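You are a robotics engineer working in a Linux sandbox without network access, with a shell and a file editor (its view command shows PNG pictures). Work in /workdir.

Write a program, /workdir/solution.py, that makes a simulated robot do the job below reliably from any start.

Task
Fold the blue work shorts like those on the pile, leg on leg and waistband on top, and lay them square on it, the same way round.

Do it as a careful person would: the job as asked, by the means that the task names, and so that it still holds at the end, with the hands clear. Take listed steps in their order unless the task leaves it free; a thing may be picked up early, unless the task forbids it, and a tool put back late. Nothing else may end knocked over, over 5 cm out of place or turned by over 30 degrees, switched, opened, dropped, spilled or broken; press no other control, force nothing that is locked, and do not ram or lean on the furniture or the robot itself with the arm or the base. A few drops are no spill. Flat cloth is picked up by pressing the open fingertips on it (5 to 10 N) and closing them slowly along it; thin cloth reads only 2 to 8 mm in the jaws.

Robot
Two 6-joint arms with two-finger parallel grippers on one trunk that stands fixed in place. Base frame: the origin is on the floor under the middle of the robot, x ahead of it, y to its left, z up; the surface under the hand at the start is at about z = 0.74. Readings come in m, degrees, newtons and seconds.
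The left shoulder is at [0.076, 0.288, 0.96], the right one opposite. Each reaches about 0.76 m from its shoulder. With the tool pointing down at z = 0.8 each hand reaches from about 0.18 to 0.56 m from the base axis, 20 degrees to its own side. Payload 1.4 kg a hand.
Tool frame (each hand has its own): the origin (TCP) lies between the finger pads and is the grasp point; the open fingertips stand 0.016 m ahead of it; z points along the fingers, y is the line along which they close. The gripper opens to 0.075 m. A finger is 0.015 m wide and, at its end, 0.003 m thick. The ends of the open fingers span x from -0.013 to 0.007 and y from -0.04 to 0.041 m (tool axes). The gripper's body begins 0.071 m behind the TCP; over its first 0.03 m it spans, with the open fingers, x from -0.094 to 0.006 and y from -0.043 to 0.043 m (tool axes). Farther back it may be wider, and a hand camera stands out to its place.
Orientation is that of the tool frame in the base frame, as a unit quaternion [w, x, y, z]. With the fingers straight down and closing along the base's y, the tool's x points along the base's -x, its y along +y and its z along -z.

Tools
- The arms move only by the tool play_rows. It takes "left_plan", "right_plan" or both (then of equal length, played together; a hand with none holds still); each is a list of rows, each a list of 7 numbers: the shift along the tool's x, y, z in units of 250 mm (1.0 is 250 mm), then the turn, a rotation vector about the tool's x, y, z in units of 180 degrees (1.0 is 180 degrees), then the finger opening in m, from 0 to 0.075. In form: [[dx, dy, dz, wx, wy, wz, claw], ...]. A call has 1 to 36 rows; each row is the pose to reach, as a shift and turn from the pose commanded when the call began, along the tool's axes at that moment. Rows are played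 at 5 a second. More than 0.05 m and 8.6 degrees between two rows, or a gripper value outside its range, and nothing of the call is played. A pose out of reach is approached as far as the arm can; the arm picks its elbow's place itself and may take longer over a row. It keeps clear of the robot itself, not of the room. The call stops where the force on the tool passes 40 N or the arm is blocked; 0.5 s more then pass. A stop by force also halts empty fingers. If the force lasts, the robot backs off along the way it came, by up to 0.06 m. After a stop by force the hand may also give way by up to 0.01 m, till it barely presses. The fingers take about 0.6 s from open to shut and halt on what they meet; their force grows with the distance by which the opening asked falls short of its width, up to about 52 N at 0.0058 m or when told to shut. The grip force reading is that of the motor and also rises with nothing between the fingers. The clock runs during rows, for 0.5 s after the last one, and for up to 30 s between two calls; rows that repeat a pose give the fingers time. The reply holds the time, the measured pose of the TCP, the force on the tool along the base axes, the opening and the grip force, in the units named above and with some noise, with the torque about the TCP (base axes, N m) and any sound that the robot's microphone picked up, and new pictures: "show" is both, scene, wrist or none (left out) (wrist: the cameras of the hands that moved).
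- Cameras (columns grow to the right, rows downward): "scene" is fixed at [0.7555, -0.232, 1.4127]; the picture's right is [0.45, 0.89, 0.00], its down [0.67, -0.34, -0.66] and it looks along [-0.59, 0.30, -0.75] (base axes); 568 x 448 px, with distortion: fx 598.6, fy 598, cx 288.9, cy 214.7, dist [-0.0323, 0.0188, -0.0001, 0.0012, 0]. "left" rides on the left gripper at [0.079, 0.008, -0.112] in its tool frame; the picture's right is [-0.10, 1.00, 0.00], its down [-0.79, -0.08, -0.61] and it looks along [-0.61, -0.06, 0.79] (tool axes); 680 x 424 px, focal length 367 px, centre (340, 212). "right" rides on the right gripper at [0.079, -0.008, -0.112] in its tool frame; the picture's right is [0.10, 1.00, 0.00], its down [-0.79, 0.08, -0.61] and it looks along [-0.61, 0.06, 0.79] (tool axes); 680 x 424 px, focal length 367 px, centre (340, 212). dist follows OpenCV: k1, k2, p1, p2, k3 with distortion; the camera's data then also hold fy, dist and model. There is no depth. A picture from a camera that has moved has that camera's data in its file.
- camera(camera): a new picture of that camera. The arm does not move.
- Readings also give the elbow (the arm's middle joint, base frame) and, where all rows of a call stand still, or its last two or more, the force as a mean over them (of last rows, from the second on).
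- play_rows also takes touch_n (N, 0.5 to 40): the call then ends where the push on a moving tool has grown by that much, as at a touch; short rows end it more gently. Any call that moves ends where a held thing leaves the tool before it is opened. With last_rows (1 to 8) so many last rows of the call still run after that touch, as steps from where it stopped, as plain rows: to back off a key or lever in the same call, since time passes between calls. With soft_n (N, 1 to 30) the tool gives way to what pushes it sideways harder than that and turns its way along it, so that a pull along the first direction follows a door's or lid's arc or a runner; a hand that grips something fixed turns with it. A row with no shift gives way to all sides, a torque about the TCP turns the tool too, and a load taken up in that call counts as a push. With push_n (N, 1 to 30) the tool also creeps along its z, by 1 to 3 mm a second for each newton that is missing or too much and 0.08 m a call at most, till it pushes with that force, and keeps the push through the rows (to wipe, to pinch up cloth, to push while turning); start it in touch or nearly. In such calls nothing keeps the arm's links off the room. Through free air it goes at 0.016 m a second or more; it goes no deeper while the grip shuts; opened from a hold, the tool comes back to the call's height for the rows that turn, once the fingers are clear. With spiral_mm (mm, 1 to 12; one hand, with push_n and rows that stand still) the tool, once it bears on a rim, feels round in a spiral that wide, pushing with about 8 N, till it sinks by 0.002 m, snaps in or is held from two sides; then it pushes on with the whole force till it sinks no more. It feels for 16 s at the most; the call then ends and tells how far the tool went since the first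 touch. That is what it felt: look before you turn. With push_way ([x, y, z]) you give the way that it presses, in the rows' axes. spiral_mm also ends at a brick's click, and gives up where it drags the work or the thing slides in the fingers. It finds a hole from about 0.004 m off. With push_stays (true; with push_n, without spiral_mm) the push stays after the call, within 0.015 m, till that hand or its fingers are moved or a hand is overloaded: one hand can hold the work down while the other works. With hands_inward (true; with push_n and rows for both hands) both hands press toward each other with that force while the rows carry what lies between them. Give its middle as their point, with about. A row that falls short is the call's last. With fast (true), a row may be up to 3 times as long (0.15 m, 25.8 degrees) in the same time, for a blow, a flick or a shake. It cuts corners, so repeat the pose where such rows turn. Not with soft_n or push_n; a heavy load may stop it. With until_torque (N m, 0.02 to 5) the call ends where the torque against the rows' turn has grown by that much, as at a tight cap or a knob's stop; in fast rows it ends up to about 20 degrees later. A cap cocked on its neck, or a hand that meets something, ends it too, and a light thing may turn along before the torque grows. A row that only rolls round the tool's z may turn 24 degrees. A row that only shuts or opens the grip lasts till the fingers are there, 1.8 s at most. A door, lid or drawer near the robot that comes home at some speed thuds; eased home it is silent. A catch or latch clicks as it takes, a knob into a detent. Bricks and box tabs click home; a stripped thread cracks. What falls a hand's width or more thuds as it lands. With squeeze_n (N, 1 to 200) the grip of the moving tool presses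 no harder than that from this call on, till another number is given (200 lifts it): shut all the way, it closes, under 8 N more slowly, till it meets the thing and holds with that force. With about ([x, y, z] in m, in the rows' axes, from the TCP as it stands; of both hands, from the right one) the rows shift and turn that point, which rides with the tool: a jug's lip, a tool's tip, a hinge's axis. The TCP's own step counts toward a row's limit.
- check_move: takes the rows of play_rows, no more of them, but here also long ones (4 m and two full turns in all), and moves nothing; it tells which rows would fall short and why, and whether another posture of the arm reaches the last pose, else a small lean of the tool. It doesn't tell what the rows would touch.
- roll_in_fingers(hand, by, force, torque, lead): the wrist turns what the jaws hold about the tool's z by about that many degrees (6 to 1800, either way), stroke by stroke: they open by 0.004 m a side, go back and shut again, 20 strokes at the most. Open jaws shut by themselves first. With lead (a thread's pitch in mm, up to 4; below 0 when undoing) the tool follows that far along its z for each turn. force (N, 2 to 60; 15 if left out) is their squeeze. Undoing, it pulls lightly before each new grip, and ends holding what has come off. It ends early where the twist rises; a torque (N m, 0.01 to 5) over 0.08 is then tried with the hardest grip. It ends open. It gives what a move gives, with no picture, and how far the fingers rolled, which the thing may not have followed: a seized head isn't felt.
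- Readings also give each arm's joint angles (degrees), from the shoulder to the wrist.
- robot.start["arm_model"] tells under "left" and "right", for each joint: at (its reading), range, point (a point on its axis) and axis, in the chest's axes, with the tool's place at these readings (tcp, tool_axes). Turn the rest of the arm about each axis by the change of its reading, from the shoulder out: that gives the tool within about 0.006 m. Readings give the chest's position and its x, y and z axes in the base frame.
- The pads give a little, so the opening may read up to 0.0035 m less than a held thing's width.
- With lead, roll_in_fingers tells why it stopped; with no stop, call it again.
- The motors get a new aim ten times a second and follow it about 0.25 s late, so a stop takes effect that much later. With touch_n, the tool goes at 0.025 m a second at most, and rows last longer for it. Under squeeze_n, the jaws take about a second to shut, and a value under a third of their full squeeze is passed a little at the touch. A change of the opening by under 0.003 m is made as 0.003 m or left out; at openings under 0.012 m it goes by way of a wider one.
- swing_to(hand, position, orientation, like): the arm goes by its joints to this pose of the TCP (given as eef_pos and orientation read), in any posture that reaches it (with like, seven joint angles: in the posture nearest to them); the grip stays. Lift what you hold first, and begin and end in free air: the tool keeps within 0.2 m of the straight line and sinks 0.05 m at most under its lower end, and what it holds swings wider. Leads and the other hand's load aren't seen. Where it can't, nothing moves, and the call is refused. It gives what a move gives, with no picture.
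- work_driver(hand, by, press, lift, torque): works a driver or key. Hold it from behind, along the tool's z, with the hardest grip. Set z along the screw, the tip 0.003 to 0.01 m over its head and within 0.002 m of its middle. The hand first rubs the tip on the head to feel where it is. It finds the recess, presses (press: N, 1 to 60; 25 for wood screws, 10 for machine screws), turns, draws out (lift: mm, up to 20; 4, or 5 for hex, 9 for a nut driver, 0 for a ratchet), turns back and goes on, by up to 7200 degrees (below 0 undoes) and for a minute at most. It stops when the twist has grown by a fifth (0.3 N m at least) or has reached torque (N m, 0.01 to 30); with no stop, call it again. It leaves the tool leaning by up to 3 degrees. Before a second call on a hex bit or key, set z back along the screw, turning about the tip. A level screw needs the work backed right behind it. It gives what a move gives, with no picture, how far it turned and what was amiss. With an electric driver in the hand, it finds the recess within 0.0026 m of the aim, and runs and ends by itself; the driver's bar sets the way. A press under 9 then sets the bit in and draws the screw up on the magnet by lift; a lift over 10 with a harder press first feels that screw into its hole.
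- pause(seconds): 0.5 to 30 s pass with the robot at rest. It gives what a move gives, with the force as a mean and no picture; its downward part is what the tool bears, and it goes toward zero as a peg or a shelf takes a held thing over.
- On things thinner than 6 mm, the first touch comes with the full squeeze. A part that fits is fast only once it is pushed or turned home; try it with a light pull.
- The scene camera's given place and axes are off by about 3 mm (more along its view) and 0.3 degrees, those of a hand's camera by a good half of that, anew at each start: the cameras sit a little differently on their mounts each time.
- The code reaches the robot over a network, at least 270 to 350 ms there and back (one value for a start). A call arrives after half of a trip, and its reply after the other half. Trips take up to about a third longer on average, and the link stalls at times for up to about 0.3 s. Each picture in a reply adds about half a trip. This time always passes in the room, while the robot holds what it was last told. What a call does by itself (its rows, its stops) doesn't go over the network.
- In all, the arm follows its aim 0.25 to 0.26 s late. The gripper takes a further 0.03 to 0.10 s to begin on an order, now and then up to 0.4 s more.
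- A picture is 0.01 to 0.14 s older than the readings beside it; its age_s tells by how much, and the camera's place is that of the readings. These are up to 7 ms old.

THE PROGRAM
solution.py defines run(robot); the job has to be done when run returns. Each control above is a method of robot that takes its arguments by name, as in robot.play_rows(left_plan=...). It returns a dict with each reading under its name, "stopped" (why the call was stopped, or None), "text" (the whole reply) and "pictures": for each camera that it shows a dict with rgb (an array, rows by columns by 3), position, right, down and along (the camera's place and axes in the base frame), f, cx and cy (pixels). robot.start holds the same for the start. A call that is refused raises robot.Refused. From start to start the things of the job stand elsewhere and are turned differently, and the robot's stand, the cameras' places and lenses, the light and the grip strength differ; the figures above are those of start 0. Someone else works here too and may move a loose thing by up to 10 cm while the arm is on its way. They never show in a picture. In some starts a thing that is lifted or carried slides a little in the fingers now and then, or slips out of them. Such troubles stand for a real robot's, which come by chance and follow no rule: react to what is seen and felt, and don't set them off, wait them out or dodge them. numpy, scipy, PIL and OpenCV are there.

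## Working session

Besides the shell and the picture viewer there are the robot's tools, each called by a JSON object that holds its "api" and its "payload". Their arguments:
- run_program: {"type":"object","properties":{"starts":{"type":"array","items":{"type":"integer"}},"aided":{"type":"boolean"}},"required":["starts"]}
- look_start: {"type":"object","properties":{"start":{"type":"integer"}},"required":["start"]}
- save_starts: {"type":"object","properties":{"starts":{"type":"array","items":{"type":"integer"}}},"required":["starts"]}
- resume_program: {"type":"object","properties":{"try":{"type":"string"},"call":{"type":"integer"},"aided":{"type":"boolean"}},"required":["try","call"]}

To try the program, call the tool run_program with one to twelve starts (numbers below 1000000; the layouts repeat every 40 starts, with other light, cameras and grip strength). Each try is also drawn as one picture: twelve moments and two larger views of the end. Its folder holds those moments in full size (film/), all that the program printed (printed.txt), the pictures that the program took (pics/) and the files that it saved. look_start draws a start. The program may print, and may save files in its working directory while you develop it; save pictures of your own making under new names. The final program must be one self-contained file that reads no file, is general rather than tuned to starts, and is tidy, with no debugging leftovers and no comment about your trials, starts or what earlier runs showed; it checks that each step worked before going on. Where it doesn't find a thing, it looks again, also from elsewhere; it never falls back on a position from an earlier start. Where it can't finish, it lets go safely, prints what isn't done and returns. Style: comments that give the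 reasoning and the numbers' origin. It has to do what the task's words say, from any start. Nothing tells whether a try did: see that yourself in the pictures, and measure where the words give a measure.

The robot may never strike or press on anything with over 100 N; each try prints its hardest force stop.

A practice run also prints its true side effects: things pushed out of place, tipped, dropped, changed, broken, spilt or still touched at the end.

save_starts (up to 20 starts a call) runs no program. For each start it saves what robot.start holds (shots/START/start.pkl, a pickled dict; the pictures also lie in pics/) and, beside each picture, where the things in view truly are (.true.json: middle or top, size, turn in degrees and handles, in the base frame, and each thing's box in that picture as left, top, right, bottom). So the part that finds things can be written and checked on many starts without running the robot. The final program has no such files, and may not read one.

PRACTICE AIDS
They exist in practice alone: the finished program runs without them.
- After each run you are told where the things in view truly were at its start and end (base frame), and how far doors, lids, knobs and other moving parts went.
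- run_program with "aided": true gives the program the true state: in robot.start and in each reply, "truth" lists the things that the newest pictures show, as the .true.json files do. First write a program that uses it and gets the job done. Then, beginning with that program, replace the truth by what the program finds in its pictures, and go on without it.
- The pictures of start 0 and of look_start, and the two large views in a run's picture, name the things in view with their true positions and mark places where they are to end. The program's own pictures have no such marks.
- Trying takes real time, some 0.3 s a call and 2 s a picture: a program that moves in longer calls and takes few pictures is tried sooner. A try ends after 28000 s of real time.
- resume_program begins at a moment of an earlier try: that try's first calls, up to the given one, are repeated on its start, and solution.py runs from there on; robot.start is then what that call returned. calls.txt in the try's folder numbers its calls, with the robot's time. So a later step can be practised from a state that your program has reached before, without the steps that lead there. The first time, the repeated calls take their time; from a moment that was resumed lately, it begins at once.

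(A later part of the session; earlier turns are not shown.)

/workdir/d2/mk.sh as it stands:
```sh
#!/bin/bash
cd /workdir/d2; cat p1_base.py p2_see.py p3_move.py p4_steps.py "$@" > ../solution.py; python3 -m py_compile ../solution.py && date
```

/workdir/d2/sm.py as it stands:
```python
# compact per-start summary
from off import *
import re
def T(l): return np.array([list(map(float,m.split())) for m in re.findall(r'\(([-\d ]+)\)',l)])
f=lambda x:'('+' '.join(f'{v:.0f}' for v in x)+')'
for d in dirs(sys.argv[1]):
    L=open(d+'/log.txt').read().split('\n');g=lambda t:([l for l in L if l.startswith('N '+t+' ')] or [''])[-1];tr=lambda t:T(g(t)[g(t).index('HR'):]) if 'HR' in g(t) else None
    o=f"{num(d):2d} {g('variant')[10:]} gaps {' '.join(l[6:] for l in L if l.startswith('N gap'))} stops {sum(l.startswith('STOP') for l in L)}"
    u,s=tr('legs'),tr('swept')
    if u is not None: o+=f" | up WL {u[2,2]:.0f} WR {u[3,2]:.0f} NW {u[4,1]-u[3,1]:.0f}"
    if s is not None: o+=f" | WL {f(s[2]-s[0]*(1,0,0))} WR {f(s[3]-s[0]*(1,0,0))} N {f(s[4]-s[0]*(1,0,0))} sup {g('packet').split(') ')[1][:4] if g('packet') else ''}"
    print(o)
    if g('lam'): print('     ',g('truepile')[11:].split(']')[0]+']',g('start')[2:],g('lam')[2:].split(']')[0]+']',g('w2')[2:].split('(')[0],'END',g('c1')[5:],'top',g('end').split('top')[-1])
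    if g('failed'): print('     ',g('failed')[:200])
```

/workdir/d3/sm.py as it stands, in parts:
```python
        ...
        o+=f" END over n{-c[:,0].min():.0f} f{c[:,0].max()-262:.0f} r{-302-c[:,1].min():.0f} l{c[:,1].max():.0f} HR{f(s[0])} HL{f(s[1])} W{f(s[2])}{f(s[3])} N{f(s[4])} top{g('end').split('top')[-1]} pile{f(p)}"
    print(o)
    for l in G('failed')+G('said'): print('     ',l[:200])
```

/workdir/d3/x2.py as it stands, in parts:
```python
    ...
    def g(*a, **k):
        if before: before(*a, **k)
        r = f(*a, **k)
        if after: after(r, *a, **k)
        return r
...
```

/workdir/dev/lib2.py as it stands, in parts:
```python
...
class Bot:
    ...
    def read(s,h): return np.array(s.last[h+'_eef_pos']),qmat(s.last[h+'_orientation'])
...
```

```bash
cd /workdir/d3; python3 - <<'E'
s=open('sm.py').read()
s=s.replace("    print(o)\n","    if 't' in W: o+=' '+g('start')[8:].split('(')[0]+' | '.join(l[11:].split('HR')[0].replace('true','t') for l in G('top'))\n    print(' '.join(o.split()))\n")
open('sm.py','w').write(s)
E
python3 sm.py 018 gt;  python3 sm.py 018 e | cut -c1-150; grep -E '^N' /workdir/runs/018_start17/log.txt | tail -7 | cut -c1-170
```

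```text
0 a 4 gaps 4.4 2.1 8.4 8.0 stops 1 [-51. 198.] 63.6 [-2 5 6 24] t [-5 11 4] | [-2 4 5 22] t [-5 11 4] | [-2 4 6 23] t [-5 11 4]
8 b 12 gaps 8.0 2.3 11.0 6.8 stops 0 [ 13. 278.] 43.3 [-5 3 8 32] t [-10 0 4] | [-7 1 7 30] t [-9 -1 4] | [-6 1 7 30] t [-9 -1 4]
10 b 8 gaps 4.0 3.7 7.8 7.5 stops 1 [ 12. 270.] 43.4 [-4 -7 4 21] t [-9 0 3] | [-5 -7 4 21] t [-9 0 3] | [-5 -7 3 21] t [-9 0 3]
15 d 4 gaps 4.9 3.6 8.4 7.0 stops 0 [ 78. 317.] 28.1 [ 0 -1 2 10] t [2 8 2]
17 c 12 gaps 6.1 3.6 8.6 stops 0 [-73. 189.] 65.6
      N failed the pinch holds only 4.3 mm of cloth
18 d 4 gaps 4.8 3.0 8.5 7.4 stops 0 [ 81. 315.] 27.3 [-7 4 8 34] t [-10 14 6] | [-8 4 8 34] t [-10 14 6] | [-8 4 7 34] t [-10 14 6]
19 c 8 gaps 7.3 2.9 8.6 8.6 stops 2 [-74. 194.] 63.8 [-7 17 12 56] t [-11 18 11] | [-7 15 11 54] t [-11 17 11] | [-8 15 11 53] t [-11 17 11]
21 d 4 gaps 4.6 3.1 9.2 8.8 stops 0 [ 78. 318.] 27.5 [-3 -1 6 24] t [-6 8 5] | [-3 -1 6 23] t [-5 8 5] | [-3 -1 6 24] t [-5 8 5]
22 c 8 gaps 3.4 3.8 9.0 8.0 stops 0 [-72. 187.] 65.8 [-9 19 11 56] t [-12 23 10] | [-9 16 11 53] t [-12 22 10] | [-9 17 10 52] t [-12 22 10]
23 a 12 gaps 5.4 3.5 8.5 7.7 stops 0 [-54. 195.] 64.5 [-6 0 6 24] t [-10 4 5] | [-7 0 5 23] t [-10 4 5] | [-7 0 5 23] t [-9 3 5]
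24 b 4 gaps 5.9 3.6 7.5 7.5 stops 0 [ 20. 275.] 42.9 [-6 -2 4 20] t [-7 3 3] | [-6 -2 4 20] t [-7 3 3] | [-6 -2 4 20] t [-7 3 3]
25 a 8 gaps 7.0 3.7 8.3 6.0 stops 0 [-51. 198.] 63.7 [-3 6 8 34] t [-9 5 7] | [-3 4 8 33] t [-9 6 7] | [-3 4 8 33] t [-9 6 7]
0 a 4 END over n15 f-9 r-18 l9 HR(217 -284 36) HL(205 -284 50) W(268 -160 36)(249 -182 58) N(249 -1 62) top 64 pile(8 -2 0)
8 b 12 END over n13 f-22 r-13 l9 HR(216 -289 33) HL(197 -274 51) W(254 -152 38)(236 -190 42) N(236 -7 59) top 59 pile(6 7 1)
10 b 8 END over n22 f-26 r3 l2 HR(197 -305 34) HL(191 -296 52) W(247 -163 36)(227 -186 68) N(233 -7 61) top 75 pile(-4 -2 0)
15 d 4 END over n1 f0 r-6 l3 HR(208 -290 35) HL(204 -296 49) W(272 -175 35)(261 -185 54) N(261 1 56) top 64 pile(4 -6 -0)
17 c 12
      N failed the pinch holds only 4.3 mm of cloth
18 d 4 END over n20 f-20 r-22 l19 HR(220 -279 35) HL(211 -284 53) W(268 -155 36)(254 -172 51) N(240 12 59) top 63 pile(10 -3 0)
19 c 8 END over n23 f-33 r-22 l43 HR(229 -265 34) HL(217 -260 54) W(258 -112 39)(249 -153 49) N(223 26 45) top 66 pile(9 5 0)
21 d 4 END over n23 f-26 r-16 l12 HR(205 -286 35) HL(198 -285 51) W(252 -157 35)(237 -180 53) N(233 4 61) top 63 pile(-5 0 -0)
22 c 8 END over n21 f-29 r-30 l43 HR(233 -267 36) HL(211 -259 56) W(265 -109 34)(253 -162 41) N(232 20 43) top 63 pile(16 2 1)
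23 a 12 END over n21 f-19 r-2 l6 HR(205 -300 33) HL(200 -289 59) W(262 -164 34)(243 -187 44) N(240 -2 60) top 61 pile(3 -4 -1)
24 b 4 END over n15 f-11 r-3 l2 HR(203 -299 35) HL(193 -299 54) W(269 -169 34)(247 -191 44) N(247 -5 62) top 63 pile(4 -5 1)
25 a 8 END over n27 f-23 r-11 l20 HR(211 -291 34) HL(203 -286 54) W(269 -142 37)(254 -177 47) N(237 7 60) top 60 pile(4 -1 -0)
N PILE.line_up (222 -381 3.9) 0.93 0.0 HR(359 247 3) HL(346 267 26) WL(435 400 6) WR(420 364 18) N(434 540 25) top 33
N PACKET.line_up (129 -207 71.5) 0.71 0.0 HR(204 -317 3) HL(189 -297 26) WL(271 -160 5) WR(257 -198 13) N(263 -24 24) top 32
N conflict line_up PILE 0.0
N start [-73. 189.] 65.6 (2 -283 2) (204 -317 3) (270 -2 12) (18 7 19)
N tilt 10
N conflict pinch BODY 0.0
N failed the pinch holds only 4.3 mm of cloth
```

```bash
cd /workdir/d3; ls -la; cat mk.sh; cat p1_base.py; cat p2_see.py
```

```text
total 116
drwxr-xr-x  2 agent agent  4096 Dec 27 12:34 .
drwxr-xr-x 10 agent agent  4096 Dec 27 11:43 ..
-rw-r--r--  1 agent agent  4920 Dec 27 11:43 dev.py
-rw-r--r--  1 agent agent  3362 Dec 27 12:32 dry.py
-rwxr-xr-x  1 agent agent   326 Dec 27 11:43 lg.sh
-rwxr-xr-x  1 agent agent   144 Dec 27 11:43 mk.sh
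-rw-r--r--  1 agent agent  2678 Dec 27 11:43 off.py
-rw-r--r--  1 agent agent   972 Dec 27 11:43 ov.py
-rw-r--r--  1 agent agent  1939 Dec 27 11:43 p1_base.py
-rw-r--r--  1 agent agent 13511 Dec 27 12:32 p2_see.py
-rw-r--r--  1 agent agent  9753 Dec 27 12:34 p3_move.py
-rw-r--r--  1 agent agent 16082 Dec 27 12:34 p4_steps.py
-rw-r--r--  1 agent agent  1694 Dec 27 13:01 sm.py
-rw-r--r--  1 agent agent  1115 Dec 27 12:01 t1.py
-rw-r--r--  1 agent agent   329 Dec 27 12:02 t2.py
-rw-r--r--  1 agent agent   751 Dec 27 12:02 t3.py
-rw-r--r--  1 agent agent   637 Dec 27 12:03 t4.py
-rw-r--r--  1 agent agent  1964 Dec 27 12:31 t5.py
-rw-r--r--  1 agent agent   361 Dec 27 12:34 t6.py
-rw-r--r--  1 agent agent  3451 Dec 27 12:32 x2.py
#!/bin/bash
cd /workdir/d3; cat p1_base.py p2_see.py p3_move.py p4_steps.py "$@" > ../solution.py; python3 -m py_compile ../solution.py && date
from collections import namedtuple

import cv2
import numpy as np
from scipy.ndimage import map_coordinates
from scipy.spatial import cKDTree
from scipy.spatial.transform import Rotation

HANDS = ("left", "right")
SIDE = {"left": 1, "right": -1}
TABLE = 0.74                      # height of the table top, from the task
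ZERO = np.zeros(3)


class Failed(Exception):
    """A step did not work; the text says what was seen or felt."""


# ---------------------------------------------------------------- geometry

def vec(*values):
    return np.array(values, float)


def up(height):
    return vec(0, 0, height)


def rotation(vector):
    return cv2.Rodrigues(np.asarray(vector, float))[0]


def rotation_vector(matrix):
    return Rotation.from_matrix(matrix).as_rotvec()


def about_z(degrees):
    return rotation(up(np.radians(degrees)))


def toward(heading):
    return about_z(heading)[:, 0]


def heading_of(vector):
    return np.degrees(np.arctan2(vector[1], vector[0]))


def lean(degrees, heading):
    """The turn that swings downward fingers out toward a heading."""
    return rotation(np.radians(degrees) * toward(heading - 90))


def pointing_down(heading, tilt=0.0):
    """Fingers down, closing across the heading; the hand's camera looks along it."""
    return lean(tilt, heading) @ about_z(heading) @ np.diag([-1.0, 1.0, -1.0])


class Frame:
    """A place and a heading on the table: u ahead, v to the left, z above the top."""

    def __init__(self, origin, heading):
        self.origin = vec(origin[0], origin[1], TABLE)
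        self.heading = heading
        self.axes = about_z(heading)
        self.u, self.v = self.axes[:, 0], self.axes[:, 1]

    def __call__(self, u, v, z=0.0):
        return self.origin + self.axes @ vec(u, v, z)

    def local(self, points):
        return (points - self.origin) @ self.axes

    def at(self, u, v, turn=0.0):
        return Frame(self(u, v), self.heading + turn)


# ---------------------------------------------------------------- outlines

class Outline:
    """An outline as points 2 mm apart, with outward normals.

    A camera above the thing sees the top of its rim against the table, a camera
    beside it the foot of the rim, so each point has both heights.
    """

    def __init__(self, points, normals, top, foot):
        self.points, self.normals, self.top, self.foot = points, normals, top, foot
        self.tree = cKDTree(points)

    @classmethod
    def polygon(cls, corners):
        """From anticlockwise corners (u, v, top, foot) in mm."""
        ring = np.vstack([corners, corners[:1]]) / 1000
        run = np.r_[0, np.cumsum(np.linalg.norm(np.diff(ring[:, :2], axis=0), axis=1))]
        dense = np.stack([np.interp(np.arange(0, run[-1], 0.002), run, c) for c in ring.T], 1)
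        along = np.roll(dense[:, :2], -1, 0) - np.roll(dense[:, :2], 1, 0)
        along /= np.linalg.norm(along, axis=1)[:, None]
        return cls(dense[:, :2], along[:, ::-1] * (1, -1), dense[:, 2], dense[:, 3])

    def part(self, wanted):
        keep = wanted(*self.points.T)
        return Outline(self.points[keep], self.normals[keep], self.top[keep], self.foot[keep])

    def raised(self, height):
        return Outline(self.points, self.normals, self.top + height, self.foot + height)


# The left half of the flat shorts (u, v, height in mm), measured in calibrated pictures:
# from the crotch along the inner seam, the hem, the side seam and the waistband.
LEFT_HALF = vec((293, 1, 2), (299, 9, 2), (318, 17, 2), (474, 34, 3), (480, 44, 4), (480, 272, 4),
                (482, 304, 7), (480, 313, 7), (472, 315, 6), (314, 301, 4), (304, 297, 4),
                (287, 285, 4), (264, 284, 4), (230, 278, 4), (183, 265, 5), (150, 253, 5),
                (95, 228, 5), (44, 199, 5), (6, 197, 8), (0, 190, 7), (2, 150, 4))[:, [0, 1, 2, 2]]
RIGHT_HALF = LEFT_HALF[::-1] * (1, -1, 1, 1)
FLAT = Outline.polygon(np.vstack([RIGHT_HALF, LEFT_HALF]))
WAIST = FLAT.part(lambda u, v: u < 0.14)
HEM_CORNER = FLAT.part(lambda u, v: (u > 0.38) & (v > 0.2))
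HALF = Outline.polygon(np.vstack([RIGHT_HALF[:-2] * (1, 1, 0, 0) + (0, 0, 8, 3),
                                  [(290, -4, 9, 4), (0, -4, 11, 6)]]))
LEGS = HALF.part(lambda u, v: u > 0.35)
BAND = HALF.part(lambda u, v: u < 0.14)
# A folded pair, measured on the pile; its frame is at the near left corner, where both folds meet.
PACKET = Outline.polygon(vec((0, 0, 18, 8), (0, -279, 18, 8), (30, -288, 12, 3), (194, -302, 8, 3),
                             (194, -212, 8, 3), (218, -190, 22, 8), (262, -188, 22, 6), (262, 0, 20, 6)))
MIDDLE = vec(0.131, -0.151)
BODY = PACKET.part(lambda u, v: (u < 0.17) | (v < -0.22))
PILE, ON_PILE = PACKET.raised(0.012), PACKET.raised(0.032)
SWUNG = HALF.part(lambda u, v: (u < 0.08) | (v < -0.15))


# ---------------------------------------------------------------- seeing

class View:
    """One picture, reduced to cloth and table pixels and the rays along their border."""

    def __init__(self, picture, hand=None, pivot=None, lever=None):
        self.hand, self.lever = hand, lever
        self.given = (np.array(picture["position"]),
                      np.array([picture["right"], picture["down"], picture["along"]]))
        self.pivot = self.given[0] if pivot is None else pivot
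        self.position, self.axes = self.given
        self.focal = vec(picture["f"], picture.get("fy", picture["f"]))
        self.centre = vec(picture["cx"], picture["cy"])
        self.distortion = np.array(picture.get("dist", np.zeros(5)))
        image = cv2.GaussianBlur(picture["rgb"].astype(np.float32), (0, 0), 0.8)
        red, blue = image[..., 0], image[..., 2]
        blueness = (blue - red) / (blue + red + 8)
        table = np.percentile(np.r_[red[(blueness < 0.04) & (red > 110)], 140], 75)
        bare = (blueness < 0.04) & (red > 0.5 * table)
        grey = ((blueness < 0.17) & ~bare & (image.max(2) < 0.6 * table)).astype(np.uint8)
        robot = cv2.dilate(cv2.morphologyEx(grey, cv2.MORPH_OPEN, np.ones((5, 5))), np.ones((7, 7)))
        self.kind = ((blueness > 0.13) * 1.0 - bare).astype(np.float32) * (robot == 0)
        pixels, outward = self._border(red, blue, blueness, table)
        self.border, self.beyond = self._rays(pixels), self._rays(pixels + 3 * outward)

    @staticmethod
    def _border(red, blue, blueness, table):
        """Sub-pixel points, and their outward directions, where cloth meets bright table."""
        cloth = (blueness > 0.13).astype(np.uint8)
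        rim = np.argwhere(cloth > cv2.erode(cloth, np.ones((3, 3))))[::3]
        slope = np.stack(np.gradient(cv2.GaussianBlur(cloth.astype(np.float32), (0, 0), 2)), -1)
        outward = -slope[rim[:, 0], rim[:, 1]]
        outward /= np.linalg.norm(outward, axis=1)[:, None] + 1e-9
        steps = np.arange(-5, 5.1, 0.5)
        across = np.moveaxis(rim[:, None] + steps[:, None] * outward[:, None], -1, 0)
        tint, light, level = (map_coordinates(a, across, order=1, mode="nearest")
                              for a in (blueness, red, red - 0.8 * blue))
        middle = (level[:, 2] + level[:, -3]) / 2
        row, step = np.arange(len(rim)), np.argmax(level > middle[:, None], 1).clip(1)
        before, after = level[row, step - 1], level[row, step]
        offset = steps[step - 1] + 0.5 * (middle - before) / (after - before + 1e-9)
        clean = ((tint[:, 0] > 0.15) & (tint[:, -1] < 0.02) & (np.abs(offset) < 3)
                 & (light[:, -1] > np.maximum(0.47 * table, 1.6 * light[:, 0])))
        return (rim + offset[:, None] * outward)[clean, ::-1], outward[clean, ::-1]

    def _rays(self, pixels):
        plane = (pixels - self.centre) / self.focal
        if len(plane):
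            plane = cv2.undistortPoints(plane[:, None], np.eye(3), self.distortion)[:, 0]
        return np.c_[plane, np.ones(len(plane))]

    def correct(self, twist):
        """Turn the camera about its pivot and shift it, from the place that was given."""
        turn = rotation(twist[:3])
        self.position = self.pivot + turn @ (self.given[0] - self.pivot) + twist[3:]
        self.axes = self.given[1] @ turn.T

    def shows(self, points):
        """For a grid of points: 1 where cloth is seen, -1 where bare table, 0 where neither."""
        seen = (points - self.position) @ self.axes.T
        plane = seen[..., :2] / np.maximum(seen[..., 2:], 1e-3)
        square = np.minimum((plane ** 2).sum(-1, keepdims=True), 1)
        plane = plane * (1 + self.distortion[0] * square + self.distortion[1] * square ** 2)
        pixel = np.clip(plane * self.focal + self.centre, -9, 9999).astype(np.float32)
        return cv2.remap(self.kind, pixel[..., 0], pixel[..., 1], cv2.INTER_NEAREST)

    def _hit(self, rays, height):
        return self.position + rays * ((TABLE + height - self.position[2]) / rays[:, 2])[:, None]

    def match(self, outline, frame, scale):
        """Pair the border with an outline. Gives for each border point where it lies, the
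        direction in which its miss grows, the miss, a weight, and its outline point."""
        down = (self.border @ self.axes)[:, 2] < -0.2
        rays, beyond = self.border[down] @ self.axes, self.beyond[down] @ self.axes
        height = outline.top.mean()
        for _ in range(3):
            places = self._hit(rays, height)
            distance, nearest = outline.tree.query(frame.local(places)[:, :2])
            normals = outline.normals[nearest] @ frame.axes[:2, :2].T
            slant = -(normals * rays[:, :2]).sum(1) / rays[:, 2]
            used, height = height, np.where(slant > 0, outline.top[nearest], outline.foot[nearest])
        facing = ((self._hit(beyond, used) - places)[:, :2] * normals).sum(1) > 0
        miss = ((frame.local(places)[:, :2] - outline.points[nearest]) * outline.normals[nearest]).sum(1)
        gradient = np.c_[normals, slant]
        noise = (np.linalg.norm(places - self.position, axis=1) / self.focal[0] * np.hypot(1, slant)
                 + 0.25 * np.abs(slant) * (outline.top - outline.foot)[nearest] + 0.0005)
        weight = facing / (1 + (distance / (scale + noise)) ** 2) ** 2 / (noise + scale / 2) ** 2 / 3
        return places, gradient, miss, weight, np.where(facing & (distance < 0.005 + noise), nearest, -1)


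CELL = 0.005
GRID = np.stack(np.meshgrid(np.arange(0, 1.1, CELL), np.arange(-1.1, 1.0, CELL), [TABLE],
                            indexing="ij"), -1)[:, :, 0]


def evidence(views, points):
    """For a grid of points: 1 cloth, -1 bare, 0 unseen. Cloth can hide bare table but
    bare table cannot hide cloth, so a view of the table counts double."""
    seen = np.array([view.shows(points) for view in views])
    return np.sign((seen > 0).sum(0) - 2 * (seen < 0).sum(0))


def conflict(views, outline, frame, margin=0.025):
    """The share of the visible outline with bare table well inside or cloth well outside."""
    probes = outline.points + margin * vec(-1, 1)[:, None, None] * outline.normals
    probes = np.dstack([probes, np.tile(outline.foot, (2, 1))]) @ frame.axes.T + frame.origin
    inside, outside = evidence(views, probes)
    return np.sum((inside < 0) | (outside > 0)) / max(50, np.sum((inside != 0) | (outside != 0)))


def search(views, outline, guess, reach, turn, margin):
    """The frame near a guess with most cloth just inside the outline and table just outside."""
    seen = evidence(views, GRID + up(outline.foot.mean()))
    middle = outline.points.mean(0)
    points, normals = outline.points[::6] - middle, outline.normals[::6]
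    probes = np.vstack([points - margin * normals, points + margin * normals])
    wanted = np.repeat([1, -1], len(points))
    steps = np.arange(-reach, reach + 1e-6, margin / 2)
    centres = guess(*middle)[:2] + np.stack(np.meshgrid(steps, steps), -1).reshape(-1, 2)
    best = (-np.inf, guess)
    for heading in guess.heading + np.arange(-turn, turn + 1e-6, 2.5):
        spots = centres[:, None] + probes @ about_z(heading)[:2, :2].T
        cells = np.rint((spots - GRID[0, 0, :2]) / CELL).astype(int).clip(0, np.array(seen.shape) - 1)
        score = seen[cells[..., 0], cells[..., 1]] @ wanted
        if score.max() > best[0]:
            best = (score.max(), Frame(centres[score == score.max()].mean(0), heading).at(*-middle))
    return best[1]


def frame_slopes(places, gradient, frame):
    """How the misses change with the frame's shift along x and y and its turn."""
    return -np.c_[gradient[:, :2], np.cross(places - frame.origin, gradient)[:, 2]]


def moved(frame, step):
    return Frame(frame.origin[:2] + step[:2], frame.heading + np.degrees(step[2]))


def support(views, outline, frame):
    """The share of the outline, in 2 cm pieces, along which a border is seen."""
    hits = np.concatenate([view.match(outline, frame, 0.003)[4] for view in views])
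    return len(np.unique(hits[hits >= 0] // 10)) / np.ceil(len(outline.points) / 10)


def fit(views, outline, frame, scales=(0.012, 0.008, 0.006, 0.004, 0.003, 0.003), before=None):
    """Refine a frame by Gauss-Newton on the border, trusting far-off points ever less."""
    for scale in scales:
        normal, pull = np.diag(1 / vec(0.02, 0.02, 0.1) ** 2), np.zeros(3)
        for view in views:
            places, gradient, miss, weight, _ = view.match(outline, frame, scale)
            if before and len(places):
                old = min(before, key=lambda other: np.linalg.norm(other.position - view.position))
                weight = weight * ((miss < 0) | (old.shows((places - gradient * (0.005, 0.005, 0))[None])[0] < 0))
            slopes = frame_slopes(places, gradient, frame)
            normal += slopes.T @ (slopes * weight[:, None])
            pull += slopes.T @ (weight * miss)
        frame = moved(frame, -np.linalg.solve(normal, pull))
    return frame


def locate(views, outline, guess, reach=0.12, turn=20):
    """The frame of an outline near a guess, and how much of the outline bears it out."""
    frame = fit(views, outline, search(views, outline, guess, reach, turn, 0.014))
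    return frame, support(views, outline, frame)


def calibrate(views, frame):
    """Fit the flat shorts and both arms' errors to all views at once."""
    arm = np.r_[0.015, 0.015, 0.015, 0.03, 0.025, 0.04, [0.003] * 3, [0.002] * 3]
    own = [np.repeat((0.003, 0.0012) if view.hand else (0.005, 0.003), 3) for view in views]
    spread = np.concatenate([vec(0.1, 0.1, 0.3), arm, arm] + own)
    levers = np.zeros((len(views), 6, len(spread)))
    for i, view in enumerate(views):
        levers[i, :, 27 + 6 * i:33 + 6 * i] = np.eye(6)
        if view.hand:
            first = 3 + 12 * HANDS.index(view.hand)
            levers[i, :, first:first + 12] = view.lever
    state = np.zeros(len(spread))
    for scale in (0.03, 0.03, 0.02, 0.015, 0.01, 0.006, 0.004, 0.002, 0.0015, 0.0012, 0.0012):
        normal, pull = np.diag(1 / spread ** 2), state / spread ** 2
        for view, lever in zip(views, levers):
            view.correct(lever @ state)
            places, gradient, miss, weight, _ = view.match(FLAT, frame, scale)
            slopes = np.c_[np.cross(places - view.pivot, gradient), gradient] @ lever
            slopes[:, :3] = frame_slopes(places, gradient, frame)
            normal += slopes.T @ (slopes * weight[:, None])
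            pull += slopes.T @ (weight * miss)
        state -= np.linalg.solve(normal, pull)
        frame, state[:3] = moved(frame, state[:3]), 0
    return frame, {"left": state[3:15], "right": state[15:27]}
```

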